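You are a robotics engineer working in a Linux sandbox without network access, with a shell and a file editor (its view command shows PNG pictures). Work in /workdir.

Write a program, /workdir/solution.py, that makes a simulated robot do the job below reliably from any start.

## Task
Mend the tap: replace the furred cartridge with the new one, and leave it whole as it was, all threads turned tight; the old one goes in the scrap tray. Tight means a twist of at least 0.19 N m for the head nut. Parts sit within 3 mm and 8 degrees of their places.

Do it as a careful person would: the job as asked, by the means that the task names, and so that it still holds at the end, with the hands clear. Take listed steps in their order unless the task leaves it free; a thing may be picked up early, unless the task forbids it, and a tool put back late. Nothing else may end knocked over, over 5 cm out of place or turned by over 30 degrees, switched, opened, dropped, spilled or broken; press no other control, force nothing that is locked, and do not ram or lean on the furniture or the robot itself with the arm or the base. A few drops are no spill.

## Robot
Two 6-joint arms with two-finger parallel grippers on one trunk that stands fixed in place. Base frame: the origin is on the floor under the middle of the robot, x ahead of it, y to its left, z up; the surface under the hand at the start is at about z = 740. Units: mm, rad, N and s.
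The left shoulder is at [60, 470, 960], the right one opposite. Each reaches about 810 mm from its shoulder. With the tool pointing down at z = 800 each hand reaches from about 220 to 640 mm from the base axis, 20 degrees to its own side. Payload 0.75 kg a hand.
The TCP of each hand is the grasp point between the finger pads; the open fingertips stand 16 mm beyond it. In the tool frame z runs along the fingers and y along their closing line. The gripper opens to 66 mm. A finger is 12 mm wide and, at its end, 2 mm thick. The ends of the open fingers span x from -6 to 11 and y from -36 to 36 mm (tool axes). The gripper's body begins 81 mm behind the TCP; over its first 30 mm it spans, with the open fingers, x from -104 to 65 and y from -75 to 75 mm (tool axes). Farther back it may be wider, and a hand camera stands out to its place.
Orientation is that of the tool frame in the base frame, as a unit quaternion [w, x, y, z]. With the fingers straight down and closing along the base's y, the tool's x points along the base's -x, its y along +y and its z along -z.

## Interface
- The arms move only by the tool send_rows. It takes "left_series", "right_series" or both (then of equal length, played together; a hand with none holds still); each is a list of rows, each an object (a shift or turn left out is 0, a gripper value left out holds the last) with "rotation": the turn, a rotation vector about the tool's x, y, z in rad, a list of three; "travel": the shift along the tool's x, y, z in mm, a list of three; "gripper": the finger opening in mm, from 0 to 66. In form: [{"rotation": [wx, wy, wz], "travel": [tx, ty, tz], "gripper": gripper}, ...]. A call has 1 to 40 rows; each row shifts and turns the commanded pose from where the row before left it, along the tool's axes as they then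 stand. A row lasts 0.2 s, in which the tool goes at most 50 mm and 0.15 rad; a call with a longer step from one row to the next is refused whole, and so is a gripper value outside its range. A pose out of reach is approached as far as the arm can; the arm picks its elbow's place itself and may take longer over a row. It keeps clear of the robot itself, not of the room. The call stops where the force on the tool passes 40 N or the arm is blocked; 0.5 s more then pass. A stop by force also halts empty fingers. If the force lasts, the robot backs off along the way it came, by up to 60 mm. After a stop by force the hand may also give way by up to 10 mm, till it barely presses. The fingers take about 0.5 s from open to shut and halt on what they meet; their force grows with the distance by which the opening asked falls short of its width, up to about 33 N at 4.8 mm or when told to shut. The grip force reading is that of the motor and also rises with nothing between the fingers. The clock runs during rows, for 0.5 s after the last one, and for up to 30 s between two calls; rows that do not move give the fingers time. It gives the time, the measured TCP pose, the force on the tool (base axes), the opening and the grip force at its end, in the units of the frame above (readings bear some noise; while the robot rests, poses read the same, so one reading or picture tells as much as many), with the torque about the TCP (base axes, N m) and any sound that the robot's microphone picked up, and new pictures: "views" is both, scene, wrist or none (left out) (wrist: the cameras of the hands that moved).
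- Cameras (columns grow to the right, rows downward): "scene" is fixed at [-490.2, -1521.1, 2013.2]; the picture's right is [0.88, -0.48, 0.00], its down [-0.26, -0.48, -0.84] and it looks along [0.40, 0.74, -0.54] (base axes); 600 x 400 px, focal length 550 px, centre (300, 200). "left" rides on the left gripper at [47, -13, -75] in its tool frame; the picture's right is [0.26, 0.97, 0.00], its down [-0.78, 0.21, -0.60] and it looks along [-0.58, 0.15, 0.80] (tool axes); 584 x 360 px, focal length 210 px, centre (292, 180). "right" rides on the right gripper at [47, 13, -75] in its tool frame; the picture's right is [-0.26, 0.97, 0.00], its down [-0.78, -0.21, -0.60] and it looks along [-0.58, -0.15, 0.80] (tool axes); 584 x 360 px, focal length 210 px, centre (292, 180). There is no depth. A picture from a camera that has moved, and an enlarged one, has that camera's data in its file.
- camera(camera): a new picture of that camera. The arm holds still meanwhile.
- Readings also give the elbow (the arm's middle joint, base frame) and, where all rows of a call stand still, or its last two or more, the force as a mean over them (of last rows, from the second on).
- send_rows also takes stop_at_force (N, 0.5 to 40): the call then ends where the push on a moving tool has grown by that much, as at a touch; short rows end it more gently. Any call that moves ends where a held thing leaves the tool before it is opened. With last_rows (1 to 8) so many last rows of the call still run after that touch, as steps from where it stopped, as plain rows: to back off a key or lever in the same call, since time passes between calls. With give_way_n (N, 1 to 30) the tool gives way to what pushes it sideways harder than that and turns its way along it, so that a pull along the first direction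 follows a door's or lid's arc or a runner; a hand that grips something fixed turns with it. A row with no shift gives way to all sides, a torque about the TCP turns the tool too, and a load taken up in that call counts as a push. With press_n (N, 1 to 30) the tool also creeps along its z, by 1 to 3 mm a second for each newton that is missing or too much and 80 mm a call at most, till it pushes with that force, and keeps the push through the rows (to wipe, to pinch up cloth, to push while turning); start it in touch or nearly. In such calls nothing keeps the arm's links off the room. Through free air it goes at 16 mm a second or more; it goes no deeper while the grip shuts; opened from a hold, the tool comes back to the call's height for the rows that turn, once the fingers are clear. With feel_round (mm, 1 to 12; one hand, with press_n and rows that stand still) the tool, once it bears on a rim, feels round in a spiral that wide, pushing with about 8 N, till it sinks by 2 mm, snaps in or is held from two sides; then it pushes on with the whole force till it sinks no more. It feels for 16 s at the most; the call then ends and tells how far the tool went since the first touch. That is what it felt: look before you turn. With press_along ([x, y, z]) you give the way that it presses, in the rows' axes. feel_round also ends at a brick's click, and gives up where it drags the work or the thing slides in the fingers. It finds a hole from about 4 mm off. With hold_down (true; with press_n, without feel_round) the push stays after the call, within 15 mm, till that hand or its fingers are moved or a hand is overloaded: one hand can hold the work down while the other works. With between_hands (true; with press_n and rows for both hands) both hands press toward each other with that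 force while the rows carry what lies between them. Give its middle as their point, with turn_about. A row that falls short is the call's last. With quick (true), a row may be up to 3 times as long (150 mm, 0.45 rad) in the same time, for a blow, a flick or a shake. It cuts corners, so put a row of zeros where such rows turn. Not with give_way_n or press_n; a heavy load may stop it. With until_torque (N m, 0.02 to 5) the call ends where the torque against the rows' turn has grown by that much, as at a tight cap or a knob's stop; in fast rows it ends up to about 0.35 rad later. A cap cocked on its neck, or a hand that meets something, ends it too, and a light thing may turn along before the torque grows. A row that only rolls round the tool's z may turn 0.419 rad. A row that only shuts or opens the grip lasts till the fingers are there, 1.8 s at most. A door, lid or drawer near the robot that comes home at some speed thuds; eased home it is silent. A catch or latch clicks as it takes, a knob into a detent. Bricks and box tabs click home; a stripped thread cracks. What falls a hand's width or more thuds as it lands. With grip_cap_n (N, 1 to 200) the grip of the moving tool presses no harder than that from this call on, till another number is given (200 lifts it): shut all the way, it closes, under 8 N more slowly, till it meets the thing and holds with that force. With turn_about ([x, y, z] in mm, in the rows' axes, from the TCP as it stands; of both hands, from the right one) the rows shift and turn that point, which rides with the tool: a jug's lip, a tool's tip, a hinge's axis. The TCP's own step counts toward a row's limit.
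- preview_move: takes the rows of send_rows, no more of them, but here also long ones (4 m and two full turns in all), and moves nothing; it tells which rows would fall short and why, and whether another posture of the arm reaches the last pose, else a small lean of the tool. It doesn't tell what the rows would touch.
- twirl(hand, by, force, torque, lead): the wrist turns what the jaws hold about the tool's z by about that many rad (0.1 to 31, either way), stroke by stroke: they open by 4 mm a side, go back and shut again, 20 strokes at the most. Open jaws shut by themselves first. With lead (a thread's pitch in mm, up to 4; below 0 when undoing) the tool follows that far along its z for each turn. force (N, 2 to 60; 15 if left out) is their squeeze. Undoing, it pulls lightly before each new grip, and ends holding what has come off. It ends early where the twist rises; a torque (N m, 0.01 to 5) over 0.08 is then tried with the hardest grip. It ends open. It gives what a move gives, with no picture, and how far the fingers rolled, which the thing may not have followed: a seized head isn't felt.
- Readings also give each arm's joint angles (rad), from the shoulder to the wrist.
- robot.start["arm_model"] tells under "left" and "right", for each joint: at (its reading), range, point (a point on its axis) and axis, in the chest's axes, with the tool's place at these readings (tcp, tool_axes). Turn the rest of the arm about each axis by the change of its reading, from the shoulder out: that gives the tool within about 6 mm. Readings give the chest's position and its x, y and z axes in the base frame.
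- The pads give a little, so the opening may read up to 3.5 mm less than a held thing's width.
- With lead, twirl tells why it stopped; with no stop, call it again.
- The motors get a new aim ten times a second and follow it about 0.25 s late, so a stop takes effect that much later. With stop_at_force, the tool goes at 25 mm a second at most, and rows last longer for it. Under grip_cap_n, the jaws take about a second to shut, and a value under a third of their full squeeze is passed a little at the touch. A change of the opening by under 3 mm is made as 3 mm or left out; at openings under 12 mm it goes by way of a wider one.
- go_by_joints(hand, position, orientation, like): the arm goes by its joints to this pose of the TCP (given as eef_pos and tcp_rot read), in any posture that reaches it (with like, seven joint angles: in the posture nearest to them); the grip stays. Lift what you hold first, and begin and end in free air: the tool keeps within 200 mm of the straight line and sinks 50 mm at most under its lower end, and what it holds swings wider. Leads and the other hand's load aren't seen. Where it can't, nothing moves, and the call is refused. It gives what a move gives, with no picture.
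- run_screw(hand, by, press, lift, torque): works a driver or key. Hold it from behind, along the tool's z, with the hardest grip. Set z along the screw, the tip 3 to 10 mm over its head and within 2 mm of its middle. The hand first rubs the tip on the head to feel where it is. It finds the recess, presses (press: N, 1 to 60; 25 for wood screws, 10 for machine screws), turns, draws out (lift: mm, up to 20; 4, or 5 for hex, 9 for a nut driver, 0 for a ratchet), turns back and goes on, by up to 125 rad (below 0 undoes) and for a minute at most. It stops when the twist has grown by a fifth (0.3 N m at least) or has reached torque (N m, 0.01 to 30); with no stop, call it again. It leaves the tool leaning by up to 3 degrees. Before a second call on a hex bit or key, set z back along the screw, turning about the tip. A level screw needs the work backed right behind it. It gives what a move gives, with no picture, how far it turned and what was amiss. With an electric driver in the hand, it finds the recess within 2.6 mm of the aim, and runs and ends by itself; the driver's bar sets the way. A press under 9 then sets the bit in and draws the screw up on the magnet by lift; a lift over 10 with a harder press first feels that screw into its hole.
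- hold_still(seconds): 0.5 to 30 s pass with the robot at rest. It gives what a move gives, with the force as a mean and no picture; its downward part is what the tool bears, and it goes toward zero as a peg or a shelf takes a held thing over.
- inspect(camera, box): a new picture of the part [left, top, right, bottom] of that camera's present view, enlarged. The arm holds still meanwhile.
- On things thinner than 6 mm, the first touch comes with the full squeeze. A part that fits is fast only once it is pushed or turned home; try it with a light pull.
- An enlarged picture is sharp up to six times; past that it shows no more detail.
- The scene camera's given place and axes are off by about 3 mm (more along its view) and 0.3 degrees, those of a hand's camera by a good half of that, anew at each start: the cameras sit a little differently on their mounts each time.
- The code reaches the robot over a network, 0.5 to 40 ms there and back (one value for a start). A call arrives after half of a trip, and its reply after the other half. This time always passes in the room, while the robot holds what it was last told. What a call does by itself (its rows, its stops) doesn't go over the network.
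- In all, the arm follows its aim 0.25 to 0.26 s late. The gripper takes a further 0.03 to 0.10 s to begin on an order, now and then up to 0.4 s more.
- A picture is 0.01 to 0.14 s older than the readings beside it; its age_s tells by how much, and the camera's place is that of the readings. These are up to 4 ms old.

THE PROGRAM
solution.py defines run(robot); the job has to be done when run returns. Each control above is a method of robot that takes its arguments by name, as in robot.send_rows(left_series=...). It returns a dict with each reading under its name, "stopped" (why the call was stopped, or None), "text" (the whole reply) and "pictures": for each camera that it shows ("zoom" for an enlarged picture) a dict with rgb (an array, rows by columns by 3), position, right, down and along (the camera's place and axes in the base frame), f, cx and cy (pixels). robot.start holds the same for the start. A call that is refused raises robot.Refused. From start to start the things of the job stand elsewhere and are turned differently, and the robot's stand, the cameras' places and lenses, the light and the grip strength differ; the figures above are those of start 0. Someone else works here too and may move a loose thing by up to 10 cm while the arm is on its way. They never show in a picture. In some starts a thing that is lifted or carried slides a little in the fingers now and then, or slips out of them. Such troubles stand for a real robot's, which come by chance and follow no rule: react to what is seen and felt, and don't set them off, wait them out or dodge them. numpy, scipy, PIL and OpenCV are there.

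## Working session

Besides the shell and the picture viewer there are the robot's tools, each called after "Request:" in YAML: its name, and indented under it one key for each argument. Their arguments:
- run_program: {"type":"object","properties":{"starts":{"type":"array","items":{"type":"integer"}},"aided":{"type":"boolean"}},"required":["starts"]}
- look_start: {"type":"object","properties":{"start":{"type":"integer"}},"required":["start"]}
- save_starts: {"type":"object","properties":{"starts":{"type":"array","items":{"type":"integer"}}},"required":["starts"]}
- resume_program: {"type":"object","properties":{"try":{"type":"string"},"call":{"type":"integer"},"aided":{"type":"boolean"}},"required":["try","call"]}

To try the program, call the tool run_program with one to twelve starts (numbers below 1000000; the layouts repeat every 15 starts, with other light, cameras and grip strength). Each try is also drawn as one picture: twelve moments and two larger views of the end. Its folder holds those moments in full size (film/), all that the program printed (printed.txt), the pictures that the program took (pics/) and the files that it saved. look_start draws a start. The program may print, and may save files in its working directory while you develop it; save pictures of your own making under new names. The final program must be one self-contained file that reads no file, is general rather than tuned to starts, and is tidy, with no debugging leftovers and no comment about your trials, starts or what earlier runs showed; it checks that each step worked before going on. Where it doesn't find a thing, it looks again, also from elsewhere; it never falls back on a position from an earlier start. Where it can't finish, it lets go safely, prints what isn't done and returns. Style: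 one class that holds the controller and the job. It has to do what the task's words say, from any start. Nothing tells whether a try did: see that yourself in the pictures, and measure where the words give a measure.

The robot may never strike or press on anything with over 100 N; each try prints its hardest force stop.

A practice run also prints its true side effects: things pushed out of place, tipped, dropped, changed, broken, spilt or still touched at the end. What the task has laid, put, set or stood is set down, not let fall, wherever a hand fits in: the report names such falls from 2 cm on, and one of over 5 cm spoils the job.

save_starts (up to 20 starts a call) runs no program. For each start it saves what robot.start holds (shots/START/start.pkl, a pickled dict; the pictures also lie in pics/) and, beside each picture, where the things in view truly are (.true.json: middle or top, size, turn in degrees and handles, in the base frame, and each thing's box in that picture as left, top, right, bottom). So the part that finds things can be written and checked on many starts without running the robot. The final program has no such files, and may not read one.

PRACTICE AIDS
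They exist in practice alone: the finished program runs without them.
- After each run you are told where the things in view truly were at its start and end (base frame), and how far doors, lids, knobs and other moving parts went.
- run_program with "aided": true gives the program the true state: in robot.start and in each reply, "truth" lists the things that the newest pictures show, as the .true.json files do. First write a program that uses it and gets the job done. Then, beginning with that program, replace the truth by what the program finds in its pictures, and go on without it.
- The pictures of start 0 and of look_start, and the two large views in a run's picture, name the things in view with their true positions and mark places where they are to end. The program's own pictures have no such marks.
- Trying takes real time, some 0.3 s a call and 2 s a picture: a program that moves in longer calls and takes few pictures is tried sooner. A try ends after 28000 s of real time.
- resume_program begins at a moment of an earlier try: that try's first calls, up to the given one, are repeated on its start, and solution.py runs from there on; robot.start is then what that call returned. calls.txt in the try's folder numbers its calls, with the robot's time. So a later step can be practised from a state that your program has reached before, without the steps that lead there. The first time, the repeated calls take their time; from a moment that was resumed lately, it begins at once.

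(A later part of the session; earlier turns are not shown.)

View /tmp/a.png

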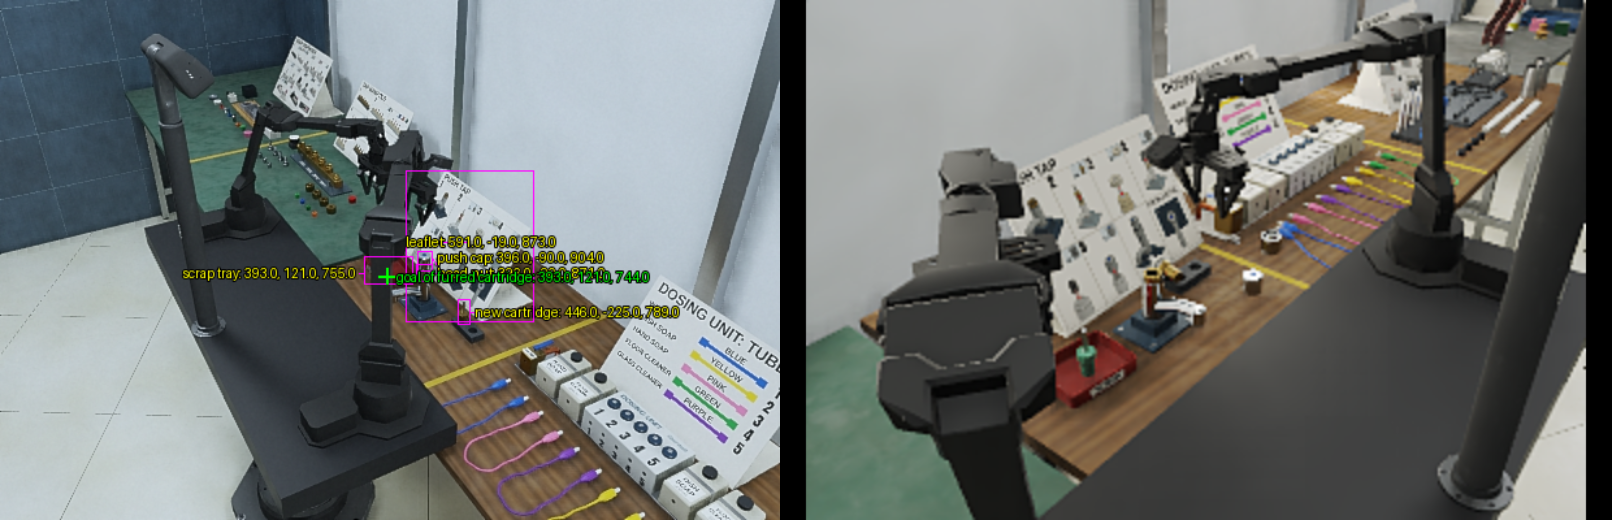

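```bash
cd /workdir && ls && wc -l geo.py vis.py arms.py plan.py look.py job.py tap.py && cat build.sh && cat geo.py
```

```text
__pycache__
_t.py
arms.py
b1.pkl
b1.py
b2.py
b3.py
b4.py
b5.py
b6.py
build.sh
core.py
dbg.py
ed.py
geo.py
job.py
kin.py
lag.py
look.py
mkb1.py
mkstage.py
mont.py
off.py
old
pics
plan.py
runs
ser.py
shots
sol_dbg.py
sol_stage.py
sol_v1.py
solution.py
stage.json
start0
tap.py
tr.py
vis.py
vt.py
   186 geo.py
   293 vis.py
   256 arms.py
   180 plan.py
   246 look.py
   357 job.py
  1518 tap.py
  3036 total
#!/bin/sh
cd /workdir && cat geo.py vis.py arms.py plan.py look.py job.py > tap.py && python3 -c "import tap"
from collections import Counter
from functools import lru_cache, partial
from itertools import dropwhile
from types import SimpleNamespace

import cv2
import numpy as np
from scipy.spatial.transform import Rotation

# Places are given in the tap's frame: its origin is on the table under the tap's axis, its axes are the base's.
UP = np.array([0., 0., 1.])
TABLE_Z = 740.
CARRY_Z = 230.
AXIS = np.zeros(2)
HOLDER = np.array([50., -135.])
TRAY_HALF = np.array([70., 55.])
LEAD = 2.5 / (2 * np.pi)
NUT_TIGHT_Z, NUT_FREE_Z = 110., 117.5

# Upright posts that enclose the tap with its spout, and the holder of the new cartridge: x, y, radius, bottom, top.
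FIXTURES = [(0, 0, 24, 0, 120), (0, 0, 38, 0, 25), (-35, 0, 16, 55, 94), (-55, 0, 16, 65, 98), (-75, 0, 16, 67, 100), (-95, 0, 17, 58, 100),
            (50, -132, 27, 0, 22), (50, -160, 25, 0, 22), (50, -188, 27, 0, 22)]

JOINTS = [0, 1, 3, 4, 5, 6]
FRICTION = np.array([6., 13., 11., 4., 4., 5.5]) * 1e-3
PAD = np.array([3., 0., 6.])
LEANS = (-.6, .85)
TRIES = 6
SEEN = .68  # the rating of a fit from which a part counts as seen

# The parts as stacks of drums: bottom, top, radius, and the kinds of edge that the side and the ends show.
CAP = [(0, 35.4, 19.5, "steel", "metal"), (35.4, 37.4, 17.5, None, "any"), (37.4, 37.4, 6.9, None, "dot"), (0, 0, 16, None, "dark")]
NUT = [(.5, 35.5, 21.5, "steel", "metal"), (35.5, 43.3, 14.8, "any", "any"), (.5, .5, 17.5, None, "dark")]
SPRING = [(0, 22, 8.7, "steel", "any")]
RING = [(0, 9.5, 15.4, "cream", "cream"), (9.5, 9.5, 6.3, None, "any")]
STEM = [(46.5, 89.5, 4.3, "steel", "any"), (89.5, 91, 2.8, None, "any")]
OLD = [(0, 36, 12, "green", None), (36, 46.5, 15.5, "green", "green")] + STEM
SEALS = [(z - .7, z + .7, 12.2, "seal", "seal") for z in (7.5, 25.5)]
NEW = [(0, 36, 12, "gold", None), (36, 46, 15.5, "gold", "brass")] + SEALS + STEM


class Trouble(Exception):
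    """A step has not worked."""


# ---------------------------------------------------------------- geometry

def rotm(v):
    angle = np.linalg.norm(v)
    if angle < 1e-12:
        return np.eye(3)
    x, y, z = np.asarray(v) / angle
    k = np.array([[0, -z, y], [z, 0, -x], [-y, x, 0]])
    return np.eye(3) + np.sin(angle) * k + (1 - np.cos(angle)) * k @ k


def rotv(rot):
    return Rotation.from_matrix(rot).as_rotvec()


def frame(position, rot):
    pose = np.eye(4)
    u, _, vt = np.linalg.svd(rot)
    pose[:3, :3], pose[:3, 3] = u @ vt, position
    return pose


def inverse(pose):
    out = np.eye(4)
    out[:3, :3] = pose[:3, :3].T
    out[:3, 3] = -out[:3, :3] @ pose[:3, 3]
    return out


def apply(pose, points):
    return np.asarray(points, float) @ pose[:3, :3].T + pose[:3, 3]


def nudged(pose, step):
    """The pose shifted by step[:3] and turned about its own origin by step[3:]."""
    out = pose.copy()
    out[:3, 3] += step[:3]
    if len(step) > 3:
        out[:3, :3] = rotm(step[3:]) @ pose[:3, :3]
    return out


def between(start, end):
    return np.r_[end[:3, 3] - start[:3, 3], rotv(end[:3, :3] @ start[:3, :3].T)]


def tool_frame(position, heading, lean=0., local=(0., 0., 0.)):
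    """The tool with its point local at position: fingers down, leaning along heading, closing line level."""
    rot = rotm(UP * heading) @ rotm([0, -lean, 0]) @ np.diag([-1., 1., -1.])
    return frame(np.asarray(position, float) - rot @ local, rot)


def attitude(pose):
    """Heading and lean of a tool pose."""
    return np.arctan2(-pose[0, 1], pose[1, 1]), np.arctan2(-pose[2, 0], -pose[2, 2])


def upright_lean(axis):
    """The lean at which a held part stands upright whose axis, in tool axes, is this."""
    return np.arctan2(-axis[0], -axis[2])


def quarter_turns(axis):
    """By how many quarter turns such a part must be off upright for the hand to clear the table."""
    return next(n for n in (0, 1, -1, 2, -2) if LEANS[0] - .22 < upright_lean(axis) + n * np.pi / 2 < LEANS[1] + .22)


def is_slanted(pose):
    return not -.15 < attitude(pose)[1] < .8


@lru_cache(None)
def hand_points(opening):
    """Points on the outside of the fingers, the gripper's body and the wrist, in tool axes."""
    points = [(x, y, z) for x in np.linspace(-104, 65, 8) for y in np.linspace(-75, 75, 7) for z in (-81, -111)
              if z == -81 or x in (-104, 65) or abs(y) == 75]
    points += [(x, y, z) for x in (-35, 35) for y in (-35, 35) for z in (-150, -190, -230)]
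    for s in np.linspace(0, 1, 7):
        for x in (-6 - 18 * s, 11 + 18 * s):
            for y in (opening / 2, opening / 2 + 3 + 39 * s):
                points += [(x, y, 18 - 99 * s), (x, -y, 18 - 99 * s)]
    return np.array(points, float)


def forward(arm, q):
    """Tool pose in the base frame and its Jacobian."""
    rot, shift = np.eye(3), np.zeros(3)
    axes, points = np.zeros((6, 3)), np.zeros((6, 3))
    for i in range(6):
        axes[i], points[i] = rot @ arm.axes[i], rot @ arm.points[i] + shift
        rot = rot @ rotm(arm.axes[i] * (q[i] - arm.at[i]))
        shift = points[i] - rot @ arm.points[i]
    pose = np.eye(4)
    pose[:3, :3], pose[:3, 3] = rot, shift
    pose = pose @ arm.tool
    return pose, np.vstack([np.cross(axes, pose[:3, 3] - points).T, axes.T])


def true_tool(arm, q, x=None):
    """Tool pose in the tap's frame for the joint readings q, under the calibration x."""
    x = arm.x if x is None else x
    q = q + x[0:6] + x[6:12]
    a, b, c = np.cumsum(q[[1, 2, 4]])
    q[[1, 2, 4]] += x[12:15] * [.5 * np.sin(a) + .5 * np.sin(b + .2), np.sin(b + .2), np.sin(c + .2)]
    pose, jacobian = forward(arm, q)
    rot = rotm(x[18:21])
    pose[:3, :3], pose[:3, 3] = rot @ pose[:3, :3], rot @ (pose[:3, 3] - arm.points[1]) + x[15:18]
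    return pose, np.vstack([rot @ jacobian[:3], rot @ jacobian[3:]])


def true_camera(arm, q, x=None):
    x = arm.x if x is None else x
    return true_tool(arm, q, x)[0] @ nudged(arm.mount, x[21:27])


def solve(arm, goal, q):
    """Joint readings at which the tool truly has the goal pose, and what is left of the error."""
    weight = np.array([1, 1, 1, 200, 200, 200.])
    for _ in range(60):
        pose, jacobian = true_tool(arm, q)
        error, jacobian = between(pose, goal) * weight, jacobian * weight[:, None]
        if np.linalg.norm(error) < .02:
            break
        step = np.linalg.solve(jacobian.T @ jacobian + 4 * np.eye(6), jacobian.T @ error)
        q = np.clip(q + step / max(1, np.abs(step).max() / .3), *arm.limits)
    return q, np.linalg.norm(error)


def route(arm, q, goal, step):
    """Joint waypoints along the straight line to the goal pose, closer at both ends; None if that is out of reach."""
    start, path, bend = true_tool(arm, q)[0], [], min(q[4] - .02, .22)  # a straight wrist can't be steered
    way = between(start, goal)
    count = int(max(np.linalg.norm(way[:3]) / step, np.linalg.norm(way[3:]) / .09) * 1.25) + 1
    for t in np.arange(1, count + 1) / count:
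        q, error = solve(arm, nudged(start, way * (t - np.sin(2 * np.pi * t) / (8 * np.pi))), q)
        if error > 1 or q[4] < bend:
            return None
        path.append(q)
    return path
```

```bash
cd /workdir && cat vis.py
```

```text
# ------------------------------------------------------------------ vision

def camera_frame(picture):
    return frame(picture["position"], np.array([picture["right"], picture["down"], picture["along"]]).T)


def project(picture, camera, points):
    local = (np.asarray(points, float) - camera[:3, 3]) @ camera[:3, :3]
    return local[..., :2] / np.maximum(local[..., 2:], 1.) * picture["f"] + [picture["cx"] - .5, picture["cy"] - .5]


def sample(picture, pixels):
    """Colours at the pixels (an array of rows by columns by 2), and which of them lie in the picture."""
    if "smooth" not in picture:
        picture["smooth"] = cv2.GaussianBlur(picture["rgb"].astype(np.float32), (0, 0), .8)
    image = picture["smooth"]
    u, v = np.moveaxis(np.clip(pixels, -9, 9999).astype(np.float32), -1, 0)
    inside = (u > 0) & (v > 0) & (u < image.shape[1] - 1) & (v < image.shape[0] - 1)
    return cv2.remap(image, u, v, cv2.INTER_LINEAR, borderMode=cv2.BORDER_REPLICATE), inside


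def ramp(x, low, high):
    return np.clip((x - low) / (high - low), 0, 1)


def warmth(c):
    return np.log((c[..., 0] + 6) / (c[..., 2] + 6))


def redness(c):
    return np.log((c[..., 0] + 6) / (c[..., 1] + 6))


def light(c):
    return (c[..., 0] + c[..., 1] + c[..., 2]) / 3 + 2


def wood(c):
    return ramp(warmth(c), .2, .45)


def blue(c):
    return ramp(warmth(c), -.1, -.3)


def red(c):
    return ramp(redness(c), .6, .8)


def grey(c):
    return ramp(np.abs(warmth(c)), .4, .22)


def cream(c):
    return grey(c) * ramp(light(c), 60, 100) * ramp(redness(c), -.16, -.08)


def contrast(inner, outer):
    return ramp(np.linalg.norm(np.log((inner + 10) / (outer + 10)), axis=-1), .12, .9)


EDGES = {
    "any": lambda i, o: .4 * contrast(i, o),
    "plate": lambda i, o: blue(i) * wood(o) * ramp(warmth(o) - warmth(i), .3, 1.6),
    "grey": lambda i, o: grey(i) * wood(o) * ramp(warmth(o) - warmth(i), .2, .7),
    "metal": lambda i, o: grey(i) * (.4 * contrast(i, o) + .6 * wood(o) * ramp(warmth(o) - warmth(i), .2, .6)),
    "screw": lambda i, o: blue(o) * ramp(light(i) / light(o), 1.1, 2.5) * ramp(warmth(i), -.45, -.25),
    "hole": lambda i, o: grey(o) * ramp(light(o) / light(i), 1.1, 3.),
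    "dark": lambda i, o: ramp(light(o) / light(i), 1.2, 3.),
    "dot": lambda i, o: 2 * ramp(warmth(i), -.3, -.6) * ramp(warmth(o) - warmth(i), .2, .8),
    "brass": lambda i, o: ramp(warmth(i), .25, .45) * ramp(redness(i), .35, .25) * ramp(light(i) / light(o), 1.1, 2.),
    "gold": lambda i, o: .4 * contrast(i, o) + .6 * EDGES["brass"](i, o),
    "seal": lambda i, o: ramp(np.abs(redness(i) - redness(o)), .15, .4),
    "steel": lambda i, o: .4 * contrast(i, o) + .4 * EDGES["grey"](i, o),
    "wire": lambda i, o: grey(i) * ramp(light(i) / light(o), 1.15, 2.),
    "bore": lambda i, o: EDGES["brass"](o, i),
    "cream": lambda i, o: cream(i) * contrast(i, o) * ramp(light(i) / light(o), .9, 1.1),
    "green": lambda i, o: ramp(redness(i), -.08, -.25) * ramp(redness(o) - redness(i), .1, .45),
}


def unit(v):
    return v / (np.linalg.norm(v, axis=-1, keepdims=True) + 1e-12)


def across(points, tangents, outs, eye):
    """An outline: its points, and the outward directions across it as seen from eye."""
    normals = unit(np.cross(tangents, eye - points))
    return points, normals * np.sign((normals * outs).sum(-1, keepdims=True))


def circle(centre, radius, eye):
    angle = np.arange(.5, 8 + int(1.5 * radius)) * 2 * np.pi / (8 + int(1.5 * radius))
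    outs = np.c_[np.cos(angle), np.sin(angle), 0 * angle]
    return across(np.asarray(centre, float) + radius * outs, np.cross(UP, outs), outs, eye)


def block(centre, half, height, eye, bevel=0.):
    """Outline of a block that lies on the table."""
    lines = []
    for axis, sign in ((0, 1), (0, -1), (1, 1), (1, -1)):
        out = np.eye(3)[axis] * sign
        along = np.cross(UP, out)
        edge = np.r_[centre, 0.] + out * (half[axis] - bevel)
        edge[2] = bevel if (eye - edge) @ out > bevel else height - bevel
        steps = np.arange(4 - half[1 - axis], half[1 - axis] - 3, 5.)
        points, normals = across(edge + steps[:, None] * along, along, out, eye)
        lines.append((points + bevel * normals, normals))
    return map(np.vstack, zip(*lines))


def stand(foot, axis):
    """A frame with its origin at foot and its z along axis."""
    x = unit(np.cross(np.eye(3)[np.abs(axis).argmin()], axis))
    return frame(foot, np.array([x, np.cross(axis, x), axis]).T)


def lathe(drums, pose, eye):
    """Outlines of a stack of drums (bottom, top, radius, edge kinds of its side and of its ends) along pose's z."""
    eye, found = apply(inverse(pose), eye), []
    for bottom, top, radius, side, end in drums:
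        if abs(pose[2, 2]) > .85:  # upright, a shiny side only mirrors the table and a seal hardly shows
            side, end = {"steel": ("any", end), "gold": ("any", end), "seal": (None, None)}.get(side, (side, end))
        near, far = (top, bottom) if eye[2] > top else (bottom, top)
        if end:
            found.append((end if abs(eye[2] - far) > top - bottom else side or end, *circle(UP * near, radius, eye)))
        if side and np.hypot(*eye[:2]) > radius:
            found.append((side, *circle(UP * far, radius, eye)))
            heights = np.arange(bottom + 1.5, top, 4.)[:, None] * UP
            for turn in np.arccos(radius / np.hypot(*eye[:2])) * np.array([1, -1]):
                out = rotm(UP * turn) @ unit(eye * [1, 1, 0])
                found.append((side, *across(heights + radius * out, UP, out, eye)))
    out = []
    for kind, points, normals in found:
        rays = (points + .3 * normals)[:, None] + unit(eye - points)[:, None] * np.arange(1., 100.)[:, None]
        height, radial = rays[..., 2], np.hypot(rays[..., 0], rays[..., 1])
        seen = ~np.any([((height > bottom) & (height < top) & (radial < radius - .2)).any(1) for bottom, top, radius, *_ in drums], 0)
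        out.append((kind, apply(pose, points[seen]), normals[seen] @ pose[:3, :3].T))
    return out


def coil(pose, eye):
    """Outline of both edges of the spring's wire on the side towards the eye; seen from its end, of the end turn."""
    eye = apply(inverse(pose), eye)
    if abs(unit(eye)[2]) > .8:
        turn, height = np.linspace(-3, 3, 20), np.full(20, 21.1 if eye[2] > 0 else .9)
    else:
        turn, height = (each.ravel() for each in np.meshgrid(np.linspace(-1, 1, 7), 3.3 + 3.85 * np.arange(5)))
        height = height + .61 * turn
    angle = np.arctan2(eye[1], eye[0]) + turn
    outs = np.c_[np.cos(angle), np.sin(angle), 0 * angle]
    points, normals = across(7.8 * outs + height[:, None] * UP, np.cross(UP, outs), UP + outs, eye)
    normals = np.vstack([normals, -normals])
    return "wire", apply(pose, np.vstack([points, points]) + .9 * normals), normals @ pose[:3, :3].T


def behind_fingers(points, eye, tool, gap):
    rays = apply(inverse(tool), eye + unit(points - eye)[:, None] * np.arange(10., 130., 1.5)[:, None])
    x, y, back = np.abs(rays[..., 0] - 3), np.abs(rays[..., 1]) - gap / 2, 19 - rays[..., 2]
    before = np.arange(10., 130., 1.5) < np.linalg.norm(points - eye, axis=1)[:, None]
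    return (before & (back > 0) & (x < 5 + .1 * back + .1 * y) & (y > .05 * back) & (y < 3 + .7 * back)).any(1)


def find_edges(picture, camera, kind, points, normals, reach):
    """Looks up to reach mm across an outline for its edge: points, image places, directions and errors."""
    scale = picture["f"] / np.linalg.norm(points - camera[:3, 3], axis=1).mean()
    span, w = int(reach * scale) + 1, 3 if scale > 1.5 else 2
    pixels = project(picture, camera, points)
    along = project(picture, camera, points + .1 * np.cross(normals, unit(points - camera[:3, 3]))) - pixels
    normal = unit(along[:, ::-1] * [1, -1])
    normal *= np.sign(((project(picture, camera, points + .1 * normals) - pixels) * normal).sum(1))[:, None]
    colours, inside = sample(picture, pixels[:, None] + normal[:, None] * np.arange(-span - w - 1, span + w + 2)[:, None])
    n, rows = 2 * span + 1, np.arange(len(points))
    inner = (colours[:, :n] + colours[:, 1:n + 1]) / 2
    outer = (colours[:, -n - 1:-1] + colours[:, -n:]) / 2
    change = unit(inner - outer)
    slope = ((colours[:, w:w + n] - colours[:, w + 2:w + 2 + n]) * change).sum(-1)
    score = EDGES[kind](inner, outer) * inside[:, :n] * inside[:, -n:]
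    best = (np.sqrt(score) * np.maximum(slope, 0)).argmax(1)
    near = colours[rows[:, None], best[:, None] + np.arange(2 * w + 3)]
    slope = np.maximum((-np.diff(near, axis=1) * change[rows, best][:, None]).sum(-1), 0)
    slope = np.maximum(slope - .3 * slope.max(1, keepdims=True), 0)
    offset = best - span + slope @ (np.arange(2 * w + 2) - w - .5) / (slope.sum(1) + 1e-9)
    ok = score[rows, best] > .1
    places = (pixels + normal * offset[:, None] - [picture["cx"] - .5, picture["cy"] - .5]) / picture["f"]
    error = np.hypot(.15 * scale, .25) / picture["f"] * (2 if kind in ("any", "gold", "steel", "wire") else 1)
    return points[ok], places[ok], normal[ok], np.full(ok.sum(), error)


def motion(pivot, step):
    """The rigid motion that shifts by step[:3] and turns about the pivot by step[3:]."""
    rot = rotm(step[3:])
    return frame(pivot + step[:3] - rot @ pivot, rot)


def evidence(picture, camera, outlines, pivot, steps, width):
    """For each step of the thing, how much of its outlines then lies within width mm of fitting edges."""
    turns, total = Rotation.from_rotvec(steps[:, 3:]).as_matrix().transpose(0, 2, 1), np.zeros(len(steps))
    for kind, points, normals in outlines:
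        (inner, here), (outer, there) = (
            sample(picture, project(picture, camera, (points + way * normals - pivot) @ turns + (pivot + steps[:, :3])[:, None]))
            for way in (-width, width))
        total += (EDGES[kind](inner, outer) * here * there).sum(1)
    return total


def rough_step(picture, camera, lines, pivot, spread, around, chance):
    """The step near the one given that lays most of the lines on fitting edges, by ever finer random trials."""
    belief, draws = np.linalg.inv(spread), chance.multivariate_normal(np.zeros(6), spread, 7000) * 1.4
    steps = around + np.vstack([np.zeros(6), draws[:3000]])
    for k, (width, shrink) in enumerate(((4., .4), (2.5, .2), (1.8, .1), (1.2, .04), (.8, 0.))):
        score = evidence(picture, camera, lines, pivot, steps, width) - .2 * (steps @ belief * steps).sum(1)
        best = steps[np.argsort(-score)[:20]]
        steps = np.vstack([best, np.repeat(best, 40, 0) + shrink * draws[3000 + 800 * k:][:800]])
    return steps[0]


def area(pixels):
    return cv2.contourArea(cv2.convexHull(pixels.astype(np.float32))) if len(pixels) > 2 else 0.


def refine(picture, camera, outlines, pivot, spread, step, reaches):
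    """Improves the step by the edges found within ever smaller reaches of the outlines, and rates the result."""
    belief, information, good = np.linalg.inv(spread), np.zeros((6, 6)), []
    for reach in reaches:
        view = inverse(motion(pivot, step)) @ camera
        lines = outlines(view)
        if not lines:
            break
        points, places, normals, errors = map(np.concatenate, zip(*(find_edges(picture, view, *line, reach) for line in lines)))
        loose = 2 * max(1., reach / 1.5, reach - 1.5)
        for _ in range(4):
            moved = apply(motion(pivot, step), points)
            local = (moved - camera[:3, 3]) @ camera[:3, :3]
            flat = local[:, :2] / local[:, 2:]
            miss = ((flat - places) * normals).sum(1) / errors
            pull = np.c_[normals, -(flat * normals).sum(1)] @ camera[:3, :3].T / (local[:, 2] * errors)[:, None]
            jacobian = np.c_[pull, np.cross(moved - pivot - step[:3], pull)]
            weight = (loose * (1 + (miss / loose) ** 2)) ** -2
            information = jacobian.T @ (jacobian * weight[:, None])
            step = step - np.linalg.solve(information + belief, jacobian.T @ (weight * miss) + belief @ step)
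        good = places[np.abs(miss) < 2] * picture["f"]
    telling = [line for line in lines if line[0] != "any"]
    support = evidence(picture, camera, telling, pivot, step[None], .8)[0]
    in_view = sum(sample(picture, project(picture, view, line[1])[None])[1].sum() for line in lines)
    return SimpleNamespace(step=step, motion=motion(pivot, step), spread=np.linalg.inv(information + belief), good=len(good), extent=area(good),
                           whole=len(good) / (in_view + 5), share=support / (sum(len(line[1]) for line in telling) + 5),
                           score=len(good) + 1.5 * support, surprise=np.sqrt(step @ belief @ step))


def fit(picture, camera, outlines, pivot, spread, chance, rounds=1):
    """Lays outlines(camera) on the picture's edges by a step about the pivot that has the prior covariance spread."""
    def seen_from(view):
        return [outline for outline in outlines(view) if len(outline[1])]

    fits, around = [], np.zeros(6)
    for k in range(rounds):
        step = rough_step(picture, camera, seen_from(camera), pivot, spread * (.3 if k % 2 else 1), around * (k % 2), chance)
        for wide in ((), (7., 4.))[:rounds]:
            fits.append(refine(picture, camera, seen_from, pivot, spread, step, wide + (2.5, 1.5, 1., 1.)))
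        best = max(fits, key=lambda found: found.score)
        around = best.step
    return best


def top_view(picture, camera, low, high, height, cell):
    """The picture as seen from straight above on a level plane; rows run along x, columns along y."""
    x, y = np.meshgrid(np.arange(low[0], high[0], cell), np.arange(low[1], high[1], cell), indexing="ij")
    return sample(picture, project(picture, camera, np.dstack([x, y, np.full(x.shape, height)])))


def correlate(image, kernel):
    return cv2.filter2D(image.astype(np.float32), -1, kernel.astype(np.float32), borderType=cv2.BORDER_CONSTANT)


def blob(image):
    return cv2.GaussianBlur(image, (0, 0), 3.5) - cv2.GaussianBlur(image, (0, 0), 12)


def slab_scores(picture, camera, colour, half, turn, height, low, high, cell=2.5):
    """For each place on the table, how well a coloured rectangle on bare wood fits there."""
    colours, inside = top_view(picture, camera, low, high, height, cell)
    x, y = np.mgrid[-110:110.1:cell, -110:110.1:cell]
    beyond = np.maximum(np.abs(x * np.cos(turn) + y * np.sin(turn)) - half[0], np.abs(y * np.cos(turn) - x * np.sin(turn)) - half[1])
    slab, margin = beyond < 0, (beyond >= 0) & (beyond < 20)
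    own, bare = colour(colours) * inside, wood(colours) * (1 - colour(colours)) * inside
    return (correlate(own, 1. * slab - margin) + correlate(bare, .3 * margin - .5 * slab)) / slab.sum()


def peak(score, low, cell=2.5):
    return low + cell * np.array(np.unravel_index(score.argmax(), score.shape))
```

```bash
cd /workdir && cat arms.py
```

```text
class TapMender:
    """The controller of both arms, and the job."""

    def __init__(self, robot):
        self.robot = robot
        self.now = dict(robot.start)
        self.views = list(robot.start["pictures"].values())
        self.heard = ""
        self.arms = self.left, self.right = self.make_arm("left"), self.make_arm("right")
        self.cap = self.make_part("cap", CAP, (18, 36.8), (19, 36.8), 145.)
        self.spring = self.make_part("spring", SPRING, (23, 17), (16, 17), 145.)
        self.nut = self.make_part("nut", NUT, (20, 42.3), (18, 42.3), NUT_FREE_Z, self.spring, 35.)
        self.ring = self.make_part("ring", RING, (3.5, 29), (5, 29), 132.)
        self.old = self.make_part("old cartridge", OLD, (72, 8), (41, 29.5), 86., self.ring, 46.)
        self.new = self.make_part("new cartridge", NEW, (72, 8), (41, 29.5), 86., self.ring, 46.)
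        self.parts = [self.cap, self.nut, self.old, self.new, self.spring, self.ring]
        self.nut.pose[2, 3] = NUT_TIGHT_Z
        self.new.pose[:3, 3] = *HOLDER, 4
        self.tray = None
        self.nut_free, self.nut_tight, self.cap_fast, self.spring_felt = False, True, True, False
        self.upset, self.setbacks = False, 0
        self.chance = np.random.default_rng(0)

    # ----------------------------------------------------------- the parts

    @staticmethod
    def make_part(name, drums, grip, waist, home, carries=None, ledge=0.):
        """Grip and waist are height and width where it is taken, standing and lying; home is its foot's height in the tap."""
        return SimpleNamespace(name=name, drums=drums, grip=grip, waist=waist, home=home, carries=carries, ledge=ledge,
                               pose=stand(UP * home, UP), placed=True, sought=False, times_laid=0)

    @staticmethod
    def rider(part):
        """The part that sits loosely on this one's ledge, if any does."""
        rider = part.carries
        if rider and rider.placed == part.placed and np.linalg.norm(rider.pose[:3, 3] - apply(part.pose, UP * part.ledge)) < 6:
            return rider
        return None

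    def put(self, part, pose, placed=True):
        """Notes where a part is; one that is held or lost is not placed."""
        rider = self.rider(part)
        part.pose, part.placed = pose, placed
        if rider:
            self.put(rider, nudged(pose, pose[:3, 2] * part.ledge), placed)

    def lose(self, rider):
        """Notes that a part is no longer on its ledge."""
        self.put(rider, nudged(rider.pose, -20 * UP), False)

    def drums(self, part):
        """The part's shape with its rider on it; the spring has play there, so it only hides things."""
        rider = self.rider(part)
        riding = [drum[:3] + (None, None) if rider is self.spring else drum for drum in rider.drums] if rider else []
        return part.drums + [(bottom + part.ledge, top + part.ledge, *rest) for bottom, top, *rest in riding]

    def size(self, part):
        """Height and radius."""
        return np.max([drum[1:3] for drum in self.drums(part)], 0)

    def top(self, part):
        height, radius = self.size(part)
        return part.pose[2, 3] + max(height * part.pose[2, 2], 0) + radius * np.hypot(*part.pose[:2, 2])

    @staticmethod
    def middle(part):
        return apply(part.pose, UP * part.waist[0])

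    @staticmethod
    def stands(part):
        return part.pose[2, 2] > .8

    @staticmethod
    def resting(part, point, axis):
        """The pose at which the part rests on the point, with its axis along the one given."""
        low = min(min(bottom * axis[2], top * axis[2]) - radius * np.hypot(*axis[:2]) for bottom, top, radius, *_ in part.drums)
        return stand(point - np.r_[axis[:2] * part.waist[0], low], axis)

    def at_rest(self, part, pose):
        """The pose to which the part settles on the ground from this one: standing, upturned or lying."""
        axis = unit(np.round(pose[2, 2]) * UP if abs(pose[2, 2]) > .7 else pose[:3, 2] * [1, 1, 0])
        return self.resting(part, self.ground(apply(pose, UP * part.waist[0])[:2]), axis)

    @staticmethod
    def is_at(part, place):
        return part.placed and np.linalg.norm(part.pose[:2, 3] - place) < 5 and part.pose[2, 2] > .99

    def on_tap(self, part):
        return part.placed and np.linalg.norm(self.middle(part)[:2]) < 25 and self.middle(part)[2] > 100

    def is_fitted(self, part):
        if part is self.spring:
            return self.rider(self.nut) is part
        return self.is_at(part, AXIS) and part.pose[2, 3] < part.home + 4.5 and (part is not self.cap or self.cap_fast)

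    def over_tray(self, point):
        return self.tray is not None and (np.abs(apply(inverse(self.tray), point)[:2]) < TRAY_HALF - 10).all()

    def ground(self, place):
        """The point of the table, the tap's plate, the holder or the tray at this place."""
        if (np.abs(place - [50, -160]) < [22, 50]).all():
            return np.r_[place, 22.]
        return np.r_[place, 8. if (np.abs(place) < [50, 60]).all() else 4. * self.over_tray(np.r_[place, 0])]

    # ------------------------------------------------------------ the arms

    def make_arm(self, name):
        start = self.robot.start
        model = start["arm_model"][name]
        chest = frame(start["chest position"], np.array(start["chest axes"]).T)
        axes = np.array(model["axis"])[JOINTS] @ chest[:3, :3].T
        arm = SimpleNamespace(
            name=name, side=1 if name == "left" else -1, hold=None, lean=None, sag=np.zeros(6),
            at=np.array(model["at"])[JOINTS], axes=unit(axes), points=apply(chest, np.array(model["point"])[JOINTS]),
            tool=chest @ frame(model["tcp"], np.array(model["tool_axes"]).T),
            limits=np.array(model["range"])[JOINTS].T + [[.12], [-.12]])
        self.read(arm)
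        arm.command, arm.q_seen = arm.q.copy(), arm.q.copy()
        arm.mount = inverse(forward(arm, arm.q)[0]) @ camera_frame(start["pictures"][name])
        self.reset(arm, AXIS)
        return arm

    @staticmethod
    def reset(arm, tap):
        """Begins the arm's calibration afresh, with the tap at that place of the base frame."""
        arm.x = np.zeros(27)
        arm.x[15:18] = arm.points[1] - np.r_[tap, TABLE_Z]
        arm.slop = np.array([1.5, 1.5, 2, 3, 3, 3]) * 1e-3
        arm.cov = np.diag(np.r_[.02, .02, .025, .06, .04, .07, arm.slop, .01, .01, .01,
                                12, 12, 3, .002, .002, .03, 1.5, 1.5, 1.5, .003, .003, .003] ** 2)

    def read(self, arm):
        """Joint angles that agree best with the joint and the pose readings."""
        w, x, y, z = self.now[arm.name + "_tcp_rot"]
        pose = frame(self.now[arm.name + "_eef_pos"], Rotation.from_quat([x, y, z, w]).as_matrix())
        q = np.array(self.now[arm.name + "_joint angles"])[JOINTS]
        at, jacobian = forward(arm, q)
        weight = np.array([.12, .12, .12, 8e-4, 8e-4, 8e-4]) ** -2
        arm.q = q + np.linalg.solve(jacobian.T * weight @ jacobian + np.eye(6) / 6e-4 ** 2,
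                                    jacobian.T * weight @ between(at, pose))
        arm.gap = self.now[arm.name + "_finger_gap"]
        arm.lift = self.now[arm.name + "_wrist_force"][2]
        arm.twist = self.now[arm.name + "_torque"][2]

    def call(self, control, **arguments):
        try:
            reply = getattr(self.robot, control)(**arguments)
        except self.robot.Refused as refusal:
            raise Trouble("a call was refused (%s)" % refusal)
        self.now.update(reply)
        self.heard += "".join(line for line in reply["text"].splitlines() if line.startswith("heard"))
        self.read(self.left)
        self.read(self.right)
        return reply

    def pose(self, arm):
        return true_tool(arm, arm.q)[0]

    def send(self, arm, commands, rest=0, gripper=None, **options):
        """Sends joint commands as rows; returns why the arm was stopped, if it was."""
        rows, last, stopped = [], forward(arm, arm.command)[0], None
        for command in commands:
            way = between(last, forward(arm, command)[0])
            count = int(max(np.linalg.norm(way[:3]) / 40, np.linalg.norm(way[3:]) / .135)) + 1
            for arm.command in np.linspace(arm.command, command, count + 1)[1:]:
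                pose = forward(arm, arm.command)[0]
                step, last = inverse(last) @ pose, pose
                rows.append({"travel": step[:3, 3].tolist(), "rotation": rotv(step[:3, :3]).tolist()})
        rows += [{} for _ in range(rest)]
        if gripper is not None:
            rows[0]["gripper"] = float(gripper)
        while rows and not stopped:
            reply, rows = self.call("send_rows", **{arm.name + "_series": rows[:40]}, **options), rows[40:]
            stopped = reply["stopped"] or ("out of reach" if "out of reach" in reply["text"] else None)
        if stopped:
            arm.command = arm.q.copy()
        if arm.hold and (arm.gap < arm.hold.gap / 2 or "left the tool" in (stopped or "")):
            part, local, arm.hold = arm.hold.part, arm.hold.local, None
            self.put(part, self.pose(arm) @ local, False)
            raise Trouble("the %s slipped out of the fingers" % part.name)
        return stopped

    def follow(self, arm, path, learn=.5, start=None, **options):
        """Runs along joint waypoints, each joint's command leading by that joint's friction."""
        path, start = np.array(path), arm.q if start is None else start
        steps = np.diff(np.vstack([start, path]), axis=0)
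        lead, leads = np.clip((arm.command - start - arm.sag) / FRICTION, -1, 1), []
        for k in range(len(path)):
            ahead = steps[k:k + 3].sum(0)
            lead = np.where(np.abs(ahead) > 8e-4, np.sign(ahead), lead * .5)
            leads.append(lead)
        stopped = self.send(arm, path + arm.sag + FRICTION * leads, **options)
        if stopped:
            raise Trouble("the %s arm was stopped (%s)" % (arm.name, stopped))
        moved = (np.abs(lead) == 1) & (np.abs(path[-1] - start) > 8e-4)
        sag = arm.sag + np.clip((path[-1] - arm.q) * moved * learn, -.008, .008)
        arm.sag = np.clip(sag, -.025, .025)
        arm.command = arm.command - (sag - arm.sag)  # more than that is no sag but an error in the reckoned command

    def move(self, arm, goal, step=25., within=None, **options):
        """Goes along the straight line to the goal pose, slowly at both ends."""
        path = route(arm, arm.q, goal, step)
        if path is None:
            raise Trouble("the %s arm cannot reach that far" % arm.name)
        self.follow(arm, path, **options)
        if within:
            self.settle(arm, goal, within)

    def settle(self, arm, goal, within, upright=.5):
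        """Takes out the error that friction has left, moving as few joints as will do."""
        weight = np.array([1, 1, upright, 40, 40, 10])
        for tries in range(25):
            pose, jacobian = true_tool(arm, arm.q)
            error, jacobian = between(pose, goal) * weight, jacobian * weight[:, None]
            if np.linalg.norm(error) < within * max(1, tries / 10):
                return
            chosen = []
            while len(chosen) < 6:
                fits = {j: np.linalg.lstsq(jacobian[:, chosen + [j]], error, rcond=None)[0] for j in range(6) if j not in chosen}
                left = {j: np.linalg.norm(error - jacobian[:, chosen + [j]] @ step) for j, step in fits.items()}
                chosen.append(min(left, key=left.get))
                if left[chosen[-1]] < .6 * within:
                    break
            target = arm.q.copy()
            target[chosen] += fits[chosen[-1]] / max(1, np.abs(fits[chosen[-1]]).max() / .06)
            self.follow(arm, [target])
        raise Trouble("the %s hand does not get to its place" % arm.name)

    def lower(self, arm, goal, push=5., step=3.):
        """Goes straight down in short steps till something bears the hand up; returns its height over the goal."""
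        height, free, sags = self.pose(arm)[2, 3] - goal[2, 3], [], [arm.sag.copy()]
        last = solve(arm, nudged(goal, UP * height), arm.q)[0]
        while height > -3 * step - 3:
            height -= step
            target = solve(arm, nudged(goal, UP * height), last)[0]
            self.follow(arm, [target], learn=.3, start=last)
            last = target
            sags.append(arm.sag.copy())
            if len(free) >= 2 and arm.lift > np.median(free[-5:]) + push:
                arm.sag = sags[max(len(sags) - 3, 0)]
                break
            free.append(arm.lift)
        return self.pose(arm)[2, 3] - goal[2, 3]

    def shift(self, arm, up=0., turn=0., roll=0., **options):
        """Raises the command as it stands, so that a push that is there stays; turn and the wrist's roll are anticlockwise."""
        way = solve(arm, nudged(self.pose(arm), np.r_[UP * up, UP * turn]), arm.q)[0] - arm.q
        way[5] += arm.side * roll
        return self.send(arm, [arm.command + way], **options)

    def relax(self, arm):
        self.send(arm, [arm.q + arm.sag])

    def grip(self, arm, opening):
        self.send(arm, [], rest=1, gripper=opening)
```

```bash
cd /workdir && cat plan.py
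```

```text
    # ------------------------------------------------------------ planning

    @staticmethod
    def bearing(arm, point):
        way = np.asarray(point)[:2] - arm.x[15:17]
        return np.arctan2(way[1], way[0])

    @staticmethod
    def stretch(arm, pose):
        """Distance from the shoulder to the wrist."""
        return np.linalg.norm(apply(pose, [0, 0, -200]) - arm.x[15:18])

    def nearer(self, point):
        return min(self.arms, key=lambda arm: np.linalg.norm(point[:2] - arm.x[15:17]))

    def lean_for(self, arm, place):
        """The least lean at which the arm reaches over the place with ease."""
        point = np.r_[place[:2], CARRY_Z]
        return next((lean for lean in np.arange(0, 1.2, .05)
                     if self.stretch(arm, tool_frame(point, self.bearing(arm, point), lean)) < 586), 1.2)

    def hub(self, arm, place):
        """An easy pose at the carrying height over the place."""
        return tool_frame(np.r_[place[:2], CARRY_Z], self.bearing(arm, place), self.lean_for(arm, place))

    def raised(self, arm, pose):
        """The pose lifted to the carrying height, or the hub if the arm can't keep that attitude up there."""
        high = nudged(pose, UP * max(CARRY_Z - pose[2, 3], 0))
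        return self.hub(arm, pose[:2, 3]) if is_slanted(pose) or self.stretch(arm, high) > 594 else high

    def posts(self, but=None):
        """Upright posts that enclose all that stands about, but for the parts at one place."""
        posts = list(FIXTURES)
        for part in self.parts:
            height, radius = self.size(part)
            if part.placed and (but is None or np.linalg.norm((self.middle(part) - but)[:2]) > 8):
                along = np.linspace(10, height - 10, 1 if self.stands(part) else 4)
                posts += [(*point[:2], radius, 0, self.top(part)) for point in apply(part.pose, along[:, None] * UP)]
        if self.tray is not None:
            rim = [(a * TRAY_HALF[0], b * TRAY_HALF[1], 0) for s in np.linspace(-1, 1, 9) for a, b in ((s, 1), (s, -1), (1, s), (-1, s))]
            posts += [(x, y, 4, 0, 30) for x, y, _ in apply(self.tray, rim)]
        return np.array(posts, float)

    def room(self, points, posts):
        """How far the points keep from each post, the leaflet, the robot's stand, and the neighbouring work."""
        x, y, z = points.T[..., None]
        beside = np.hypot(x - posts[:, 0], y - posts[:, 1]) - posts[:, 2]
        return np.c_[np.maximum(beside, np.maximum(posts[:, 3] - z, z - posts[:, 4])), (95 + .55 * z - x) * .85,
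                     np.maximum(x - self.right.x[15] - 105, z - 135), np.maximum(y + 300, np.minimum(z - 10, np.maximum(40 - x, z - 110)))]

    def effort(self, arm, poses, opening, posts, bound):
        """What speaks against coming down through these poses: too little room, the reach and a straight wrist."""
        def crowding(tools):
            room = self.room(np.vstack([apply(tool, hand_points(round(opening))) for tool in tools]), posts).min(0)
            return .04 * np.sort(np.maximum(15 - room, 0) ** 2)[-4:].sum()

        if crowding(poses) > bound:
            return np.inf
        path = [solve(arm, self.hub(arm, poses[0][:2, 3]), np.r_[arm.q[0], .5, 1., 0., 1.2, 0.])[0]]
        for goal in [self.raised(arm, poses[0])] + poses:
            more = route(arm, path[-1], goal, 40.)
            if more is None:
                return np.inf
            path += more
        tools = [true_tool(arm, q)[0] for q in path]
        return (30 * max(.5 - min(q[4] for q in path), 0) + max(max(self.stretch(arm, tool) for tool in tools) - 594, 0)
                + crowding([tool for tool in tools if tool[2, 3] < CARRY_Z - 5]))

    def rank(self, options, effort, bound=300.):
        """Of the options (a cost and a choice), the least sum of cost and effort and its choice; setbacks make it vary."""
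        best, least = None, min(cost for cost, _ in options)
        options = [(cost - least + self.chance.random() * min(.4 * self.setbacks, 2), choice) for cost, choice in options]
        for tried, (cost, choice) in enumerate(sorted(options, key=lambda option: option[0])):
            if cost + .01 * tried < bound:
                total = cost + effort(choice, bound - cost)
                bound, best = (total, choice) if total < bound else (bound, best)
        return bound, best

    def easiest(self, options, effort):
        choice = self.rank(options, effort)[1]
        if choice is None:
            raise Trouble("the arm finds no way to get there")
        return choice

    def headings(self, arm, point):
        """Headings that the wrist can take at the point, each with a cost."""
        return [(abs(turn + .1 * arm.side), self.bearing(arm, point) + turn) for turn in np.arange(-7, 8) * .25]

    def grip_pose(self, part, heading, lean):
        """The tool's pose for a grip on the part, clear of the ground; a flat ring is taken with the fingertips."""
        local = [3.5 + 8 * lean, 0, 16] if part is self.ring and self.stands(part) else PAD
        pose = tool_frame(apply(part.pose, UP * self.hold_place(part)[0]), heading, lean, local)
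        return nudged(pose, UP * max(2.5 - self.clearance(pose), 0))

    def clearance(self, tool):
        """The height of the hand's lowest point over the ground under the fingers."""
        return apply(tool, hand_points(0))[:, 2].min() - self.ground(tool[:2, 3])[2]

    def hold_place(self, part):
        return part.grip if self.stands(part) else part.waist

    def opening(self, part):
        return min(self.hold_place(part)[1] + 22, 64)

    def before(self, part, grip):
        """The pose from which the hand looks at the part and goes in for that grip."""
        return nudged(grip, (-grip[:3, 2] if is_slanted(grip) else UP) * (self.top(part) + 34 - grip[2, 3]))

    def holding(self, arm, point, heading):
        """The tool pose at which the held part rests on the point: upright, or laid if the hand can't lean that far."""
        hold = arm.hold
        lean = np.clip(upright_lean(hold.local[:3, 2]) + hold.tilt, *LEANS)
        axis = tool_frame(point, heading, lean)[:3, :3] @ hold.local[:3, 2]
        return tool_frame(self.resting(hold.part, point, axis)[:3, 3], heading, lean, hold.local[:3, 3])

    def grips(self, arm, part):
        """Options of heading and lean for a grip, and their effort; those cost more from which the part can't be stood up."""
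        point, axis = self.middle(part), part.pose[:3, 2]
        usual, posts, options = max(arm.lean, self.lean_for(arm, point)), self.posts(point), []
        along = [(0., np.arctan2(axis[1], axis[0]) + turn) for turn in (0, np.pi)]
        for cost, heading in self.headings(arm, point) if abs(axis[2]) > .96 else along:
            for lean in [usual] if self.is_at(part, AXIS) or self.is_at(part, HOLDER) else [usual, .3, .6, -.3, *LEANS]:
                local = tool_frame(point, heading, lean)[:3, :3].T @ axis
                turns = quarter_turns(local)
                leaning = (lean != usual) + 2 * abs(lean - usual) + 2 * abs(upright_lean(local) + turns * np.pi / 2 - usual)
                options.append((cost + leaning + abs(turns) * (part is not self.old) * (12 + 30 * part.times_laid), (heading, lean)))

        def effort(choice, bound):
            grip = self.grip_pose(part, *choice)
            return self.effort(arm, [self.before(part, grip), grip], self.opening(part), posts, bound)

        return options, effort

    def placings(self, arm, spots, hover, taker=None):
        """Options of point and heading for the held part, and their effort, with that of the arm that is to take it there."""
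        hold = arm.hold

        def effort(choice, bound):
            point, heading = choice
            poses = [self.holding(arm, point + UP * height, heading) for height in (hover, 0)]
            total = self.effort(arm, poses, hold.gap + 20, self.posts(point), bound)
            if taker and total < bound:
                self.put(hold.part, self.at_rest(hold.part, poses[1] @ hold.local), False)
                total += self.rank(*self.grips(taker, hold.part), bound - total + 1)[0]
            return total

        return [(cost + more, (point, heading)) for cost, point in spots for more, heading in self.headings(arm, point)], effort

    def free_spots(self, arms):
        """Clear points of the table, each with a cost that grows where these arms reach it badly."""
        grid = np.array([(x, y) for x in range(-190, 31, 20) for y in range(-255, 236, 20)], float)
        room = np.min([self.room(np.c_[grid, np.full(len(grid), z)], self.posts()).min(1) for z in (20., 70.)], 0)
        return [(.02 * abs(x + 70) + .01 * abs(y + 135) + max(58 - free, 0) + max(140 - np.hypot(x, y), 0)
                 + sum(20 * max(self.lean_for(arm, (x, y)) - .2, 0) for arm in arms), np.array([x, y, 0.]))
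                for (x, y), free in zip(grid, room) if free > 30 and not self.over_tray([x, y, 0])]

    def travel(self, arm, goal, step=25.):
        """Goes to the goal pose by way of a height that clears everything."""
        start = self.pose(arm)
        way = between(start, goal)
        if np.linalg.norm(way[:2]) > 15 or np.linalg.norm(way[3:]) > .6:
            first, last = self.raised(arm, start), self.raised(arm, goal)
            if start[2, 3] < CARRY_Z - 8:
                self.move(arm, first, 20.)
            if route(arm, arm.q, last, 40.) is None or np.linalg.norm(between(first, last)[3:]) > 2:
                self.move(arm, self.hub(arm, start[:2, 3]))
                self.move(arm, self.hub(arm, goal[:2, 3]))
            if goal[2, 3] < CARRY_Z - 8:
                self.move(arm, last, 20.)
        self.move(arm, goal, step)

    def park(self, arm):
        rest = np.r_[arm.x[15:17] + [200, -150 * arm.side], 300]
        if np.linalg.norm(self.pose(arm)[:3, 3] - rest) > 30:
            self.travel(arm, tool_frame(rest, -.5 * arm.side))

    def make_way(self, arm):
        """Takes the other arm out of this one's way."""
        self.park(self.left if arm is self.right else self.right)
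```

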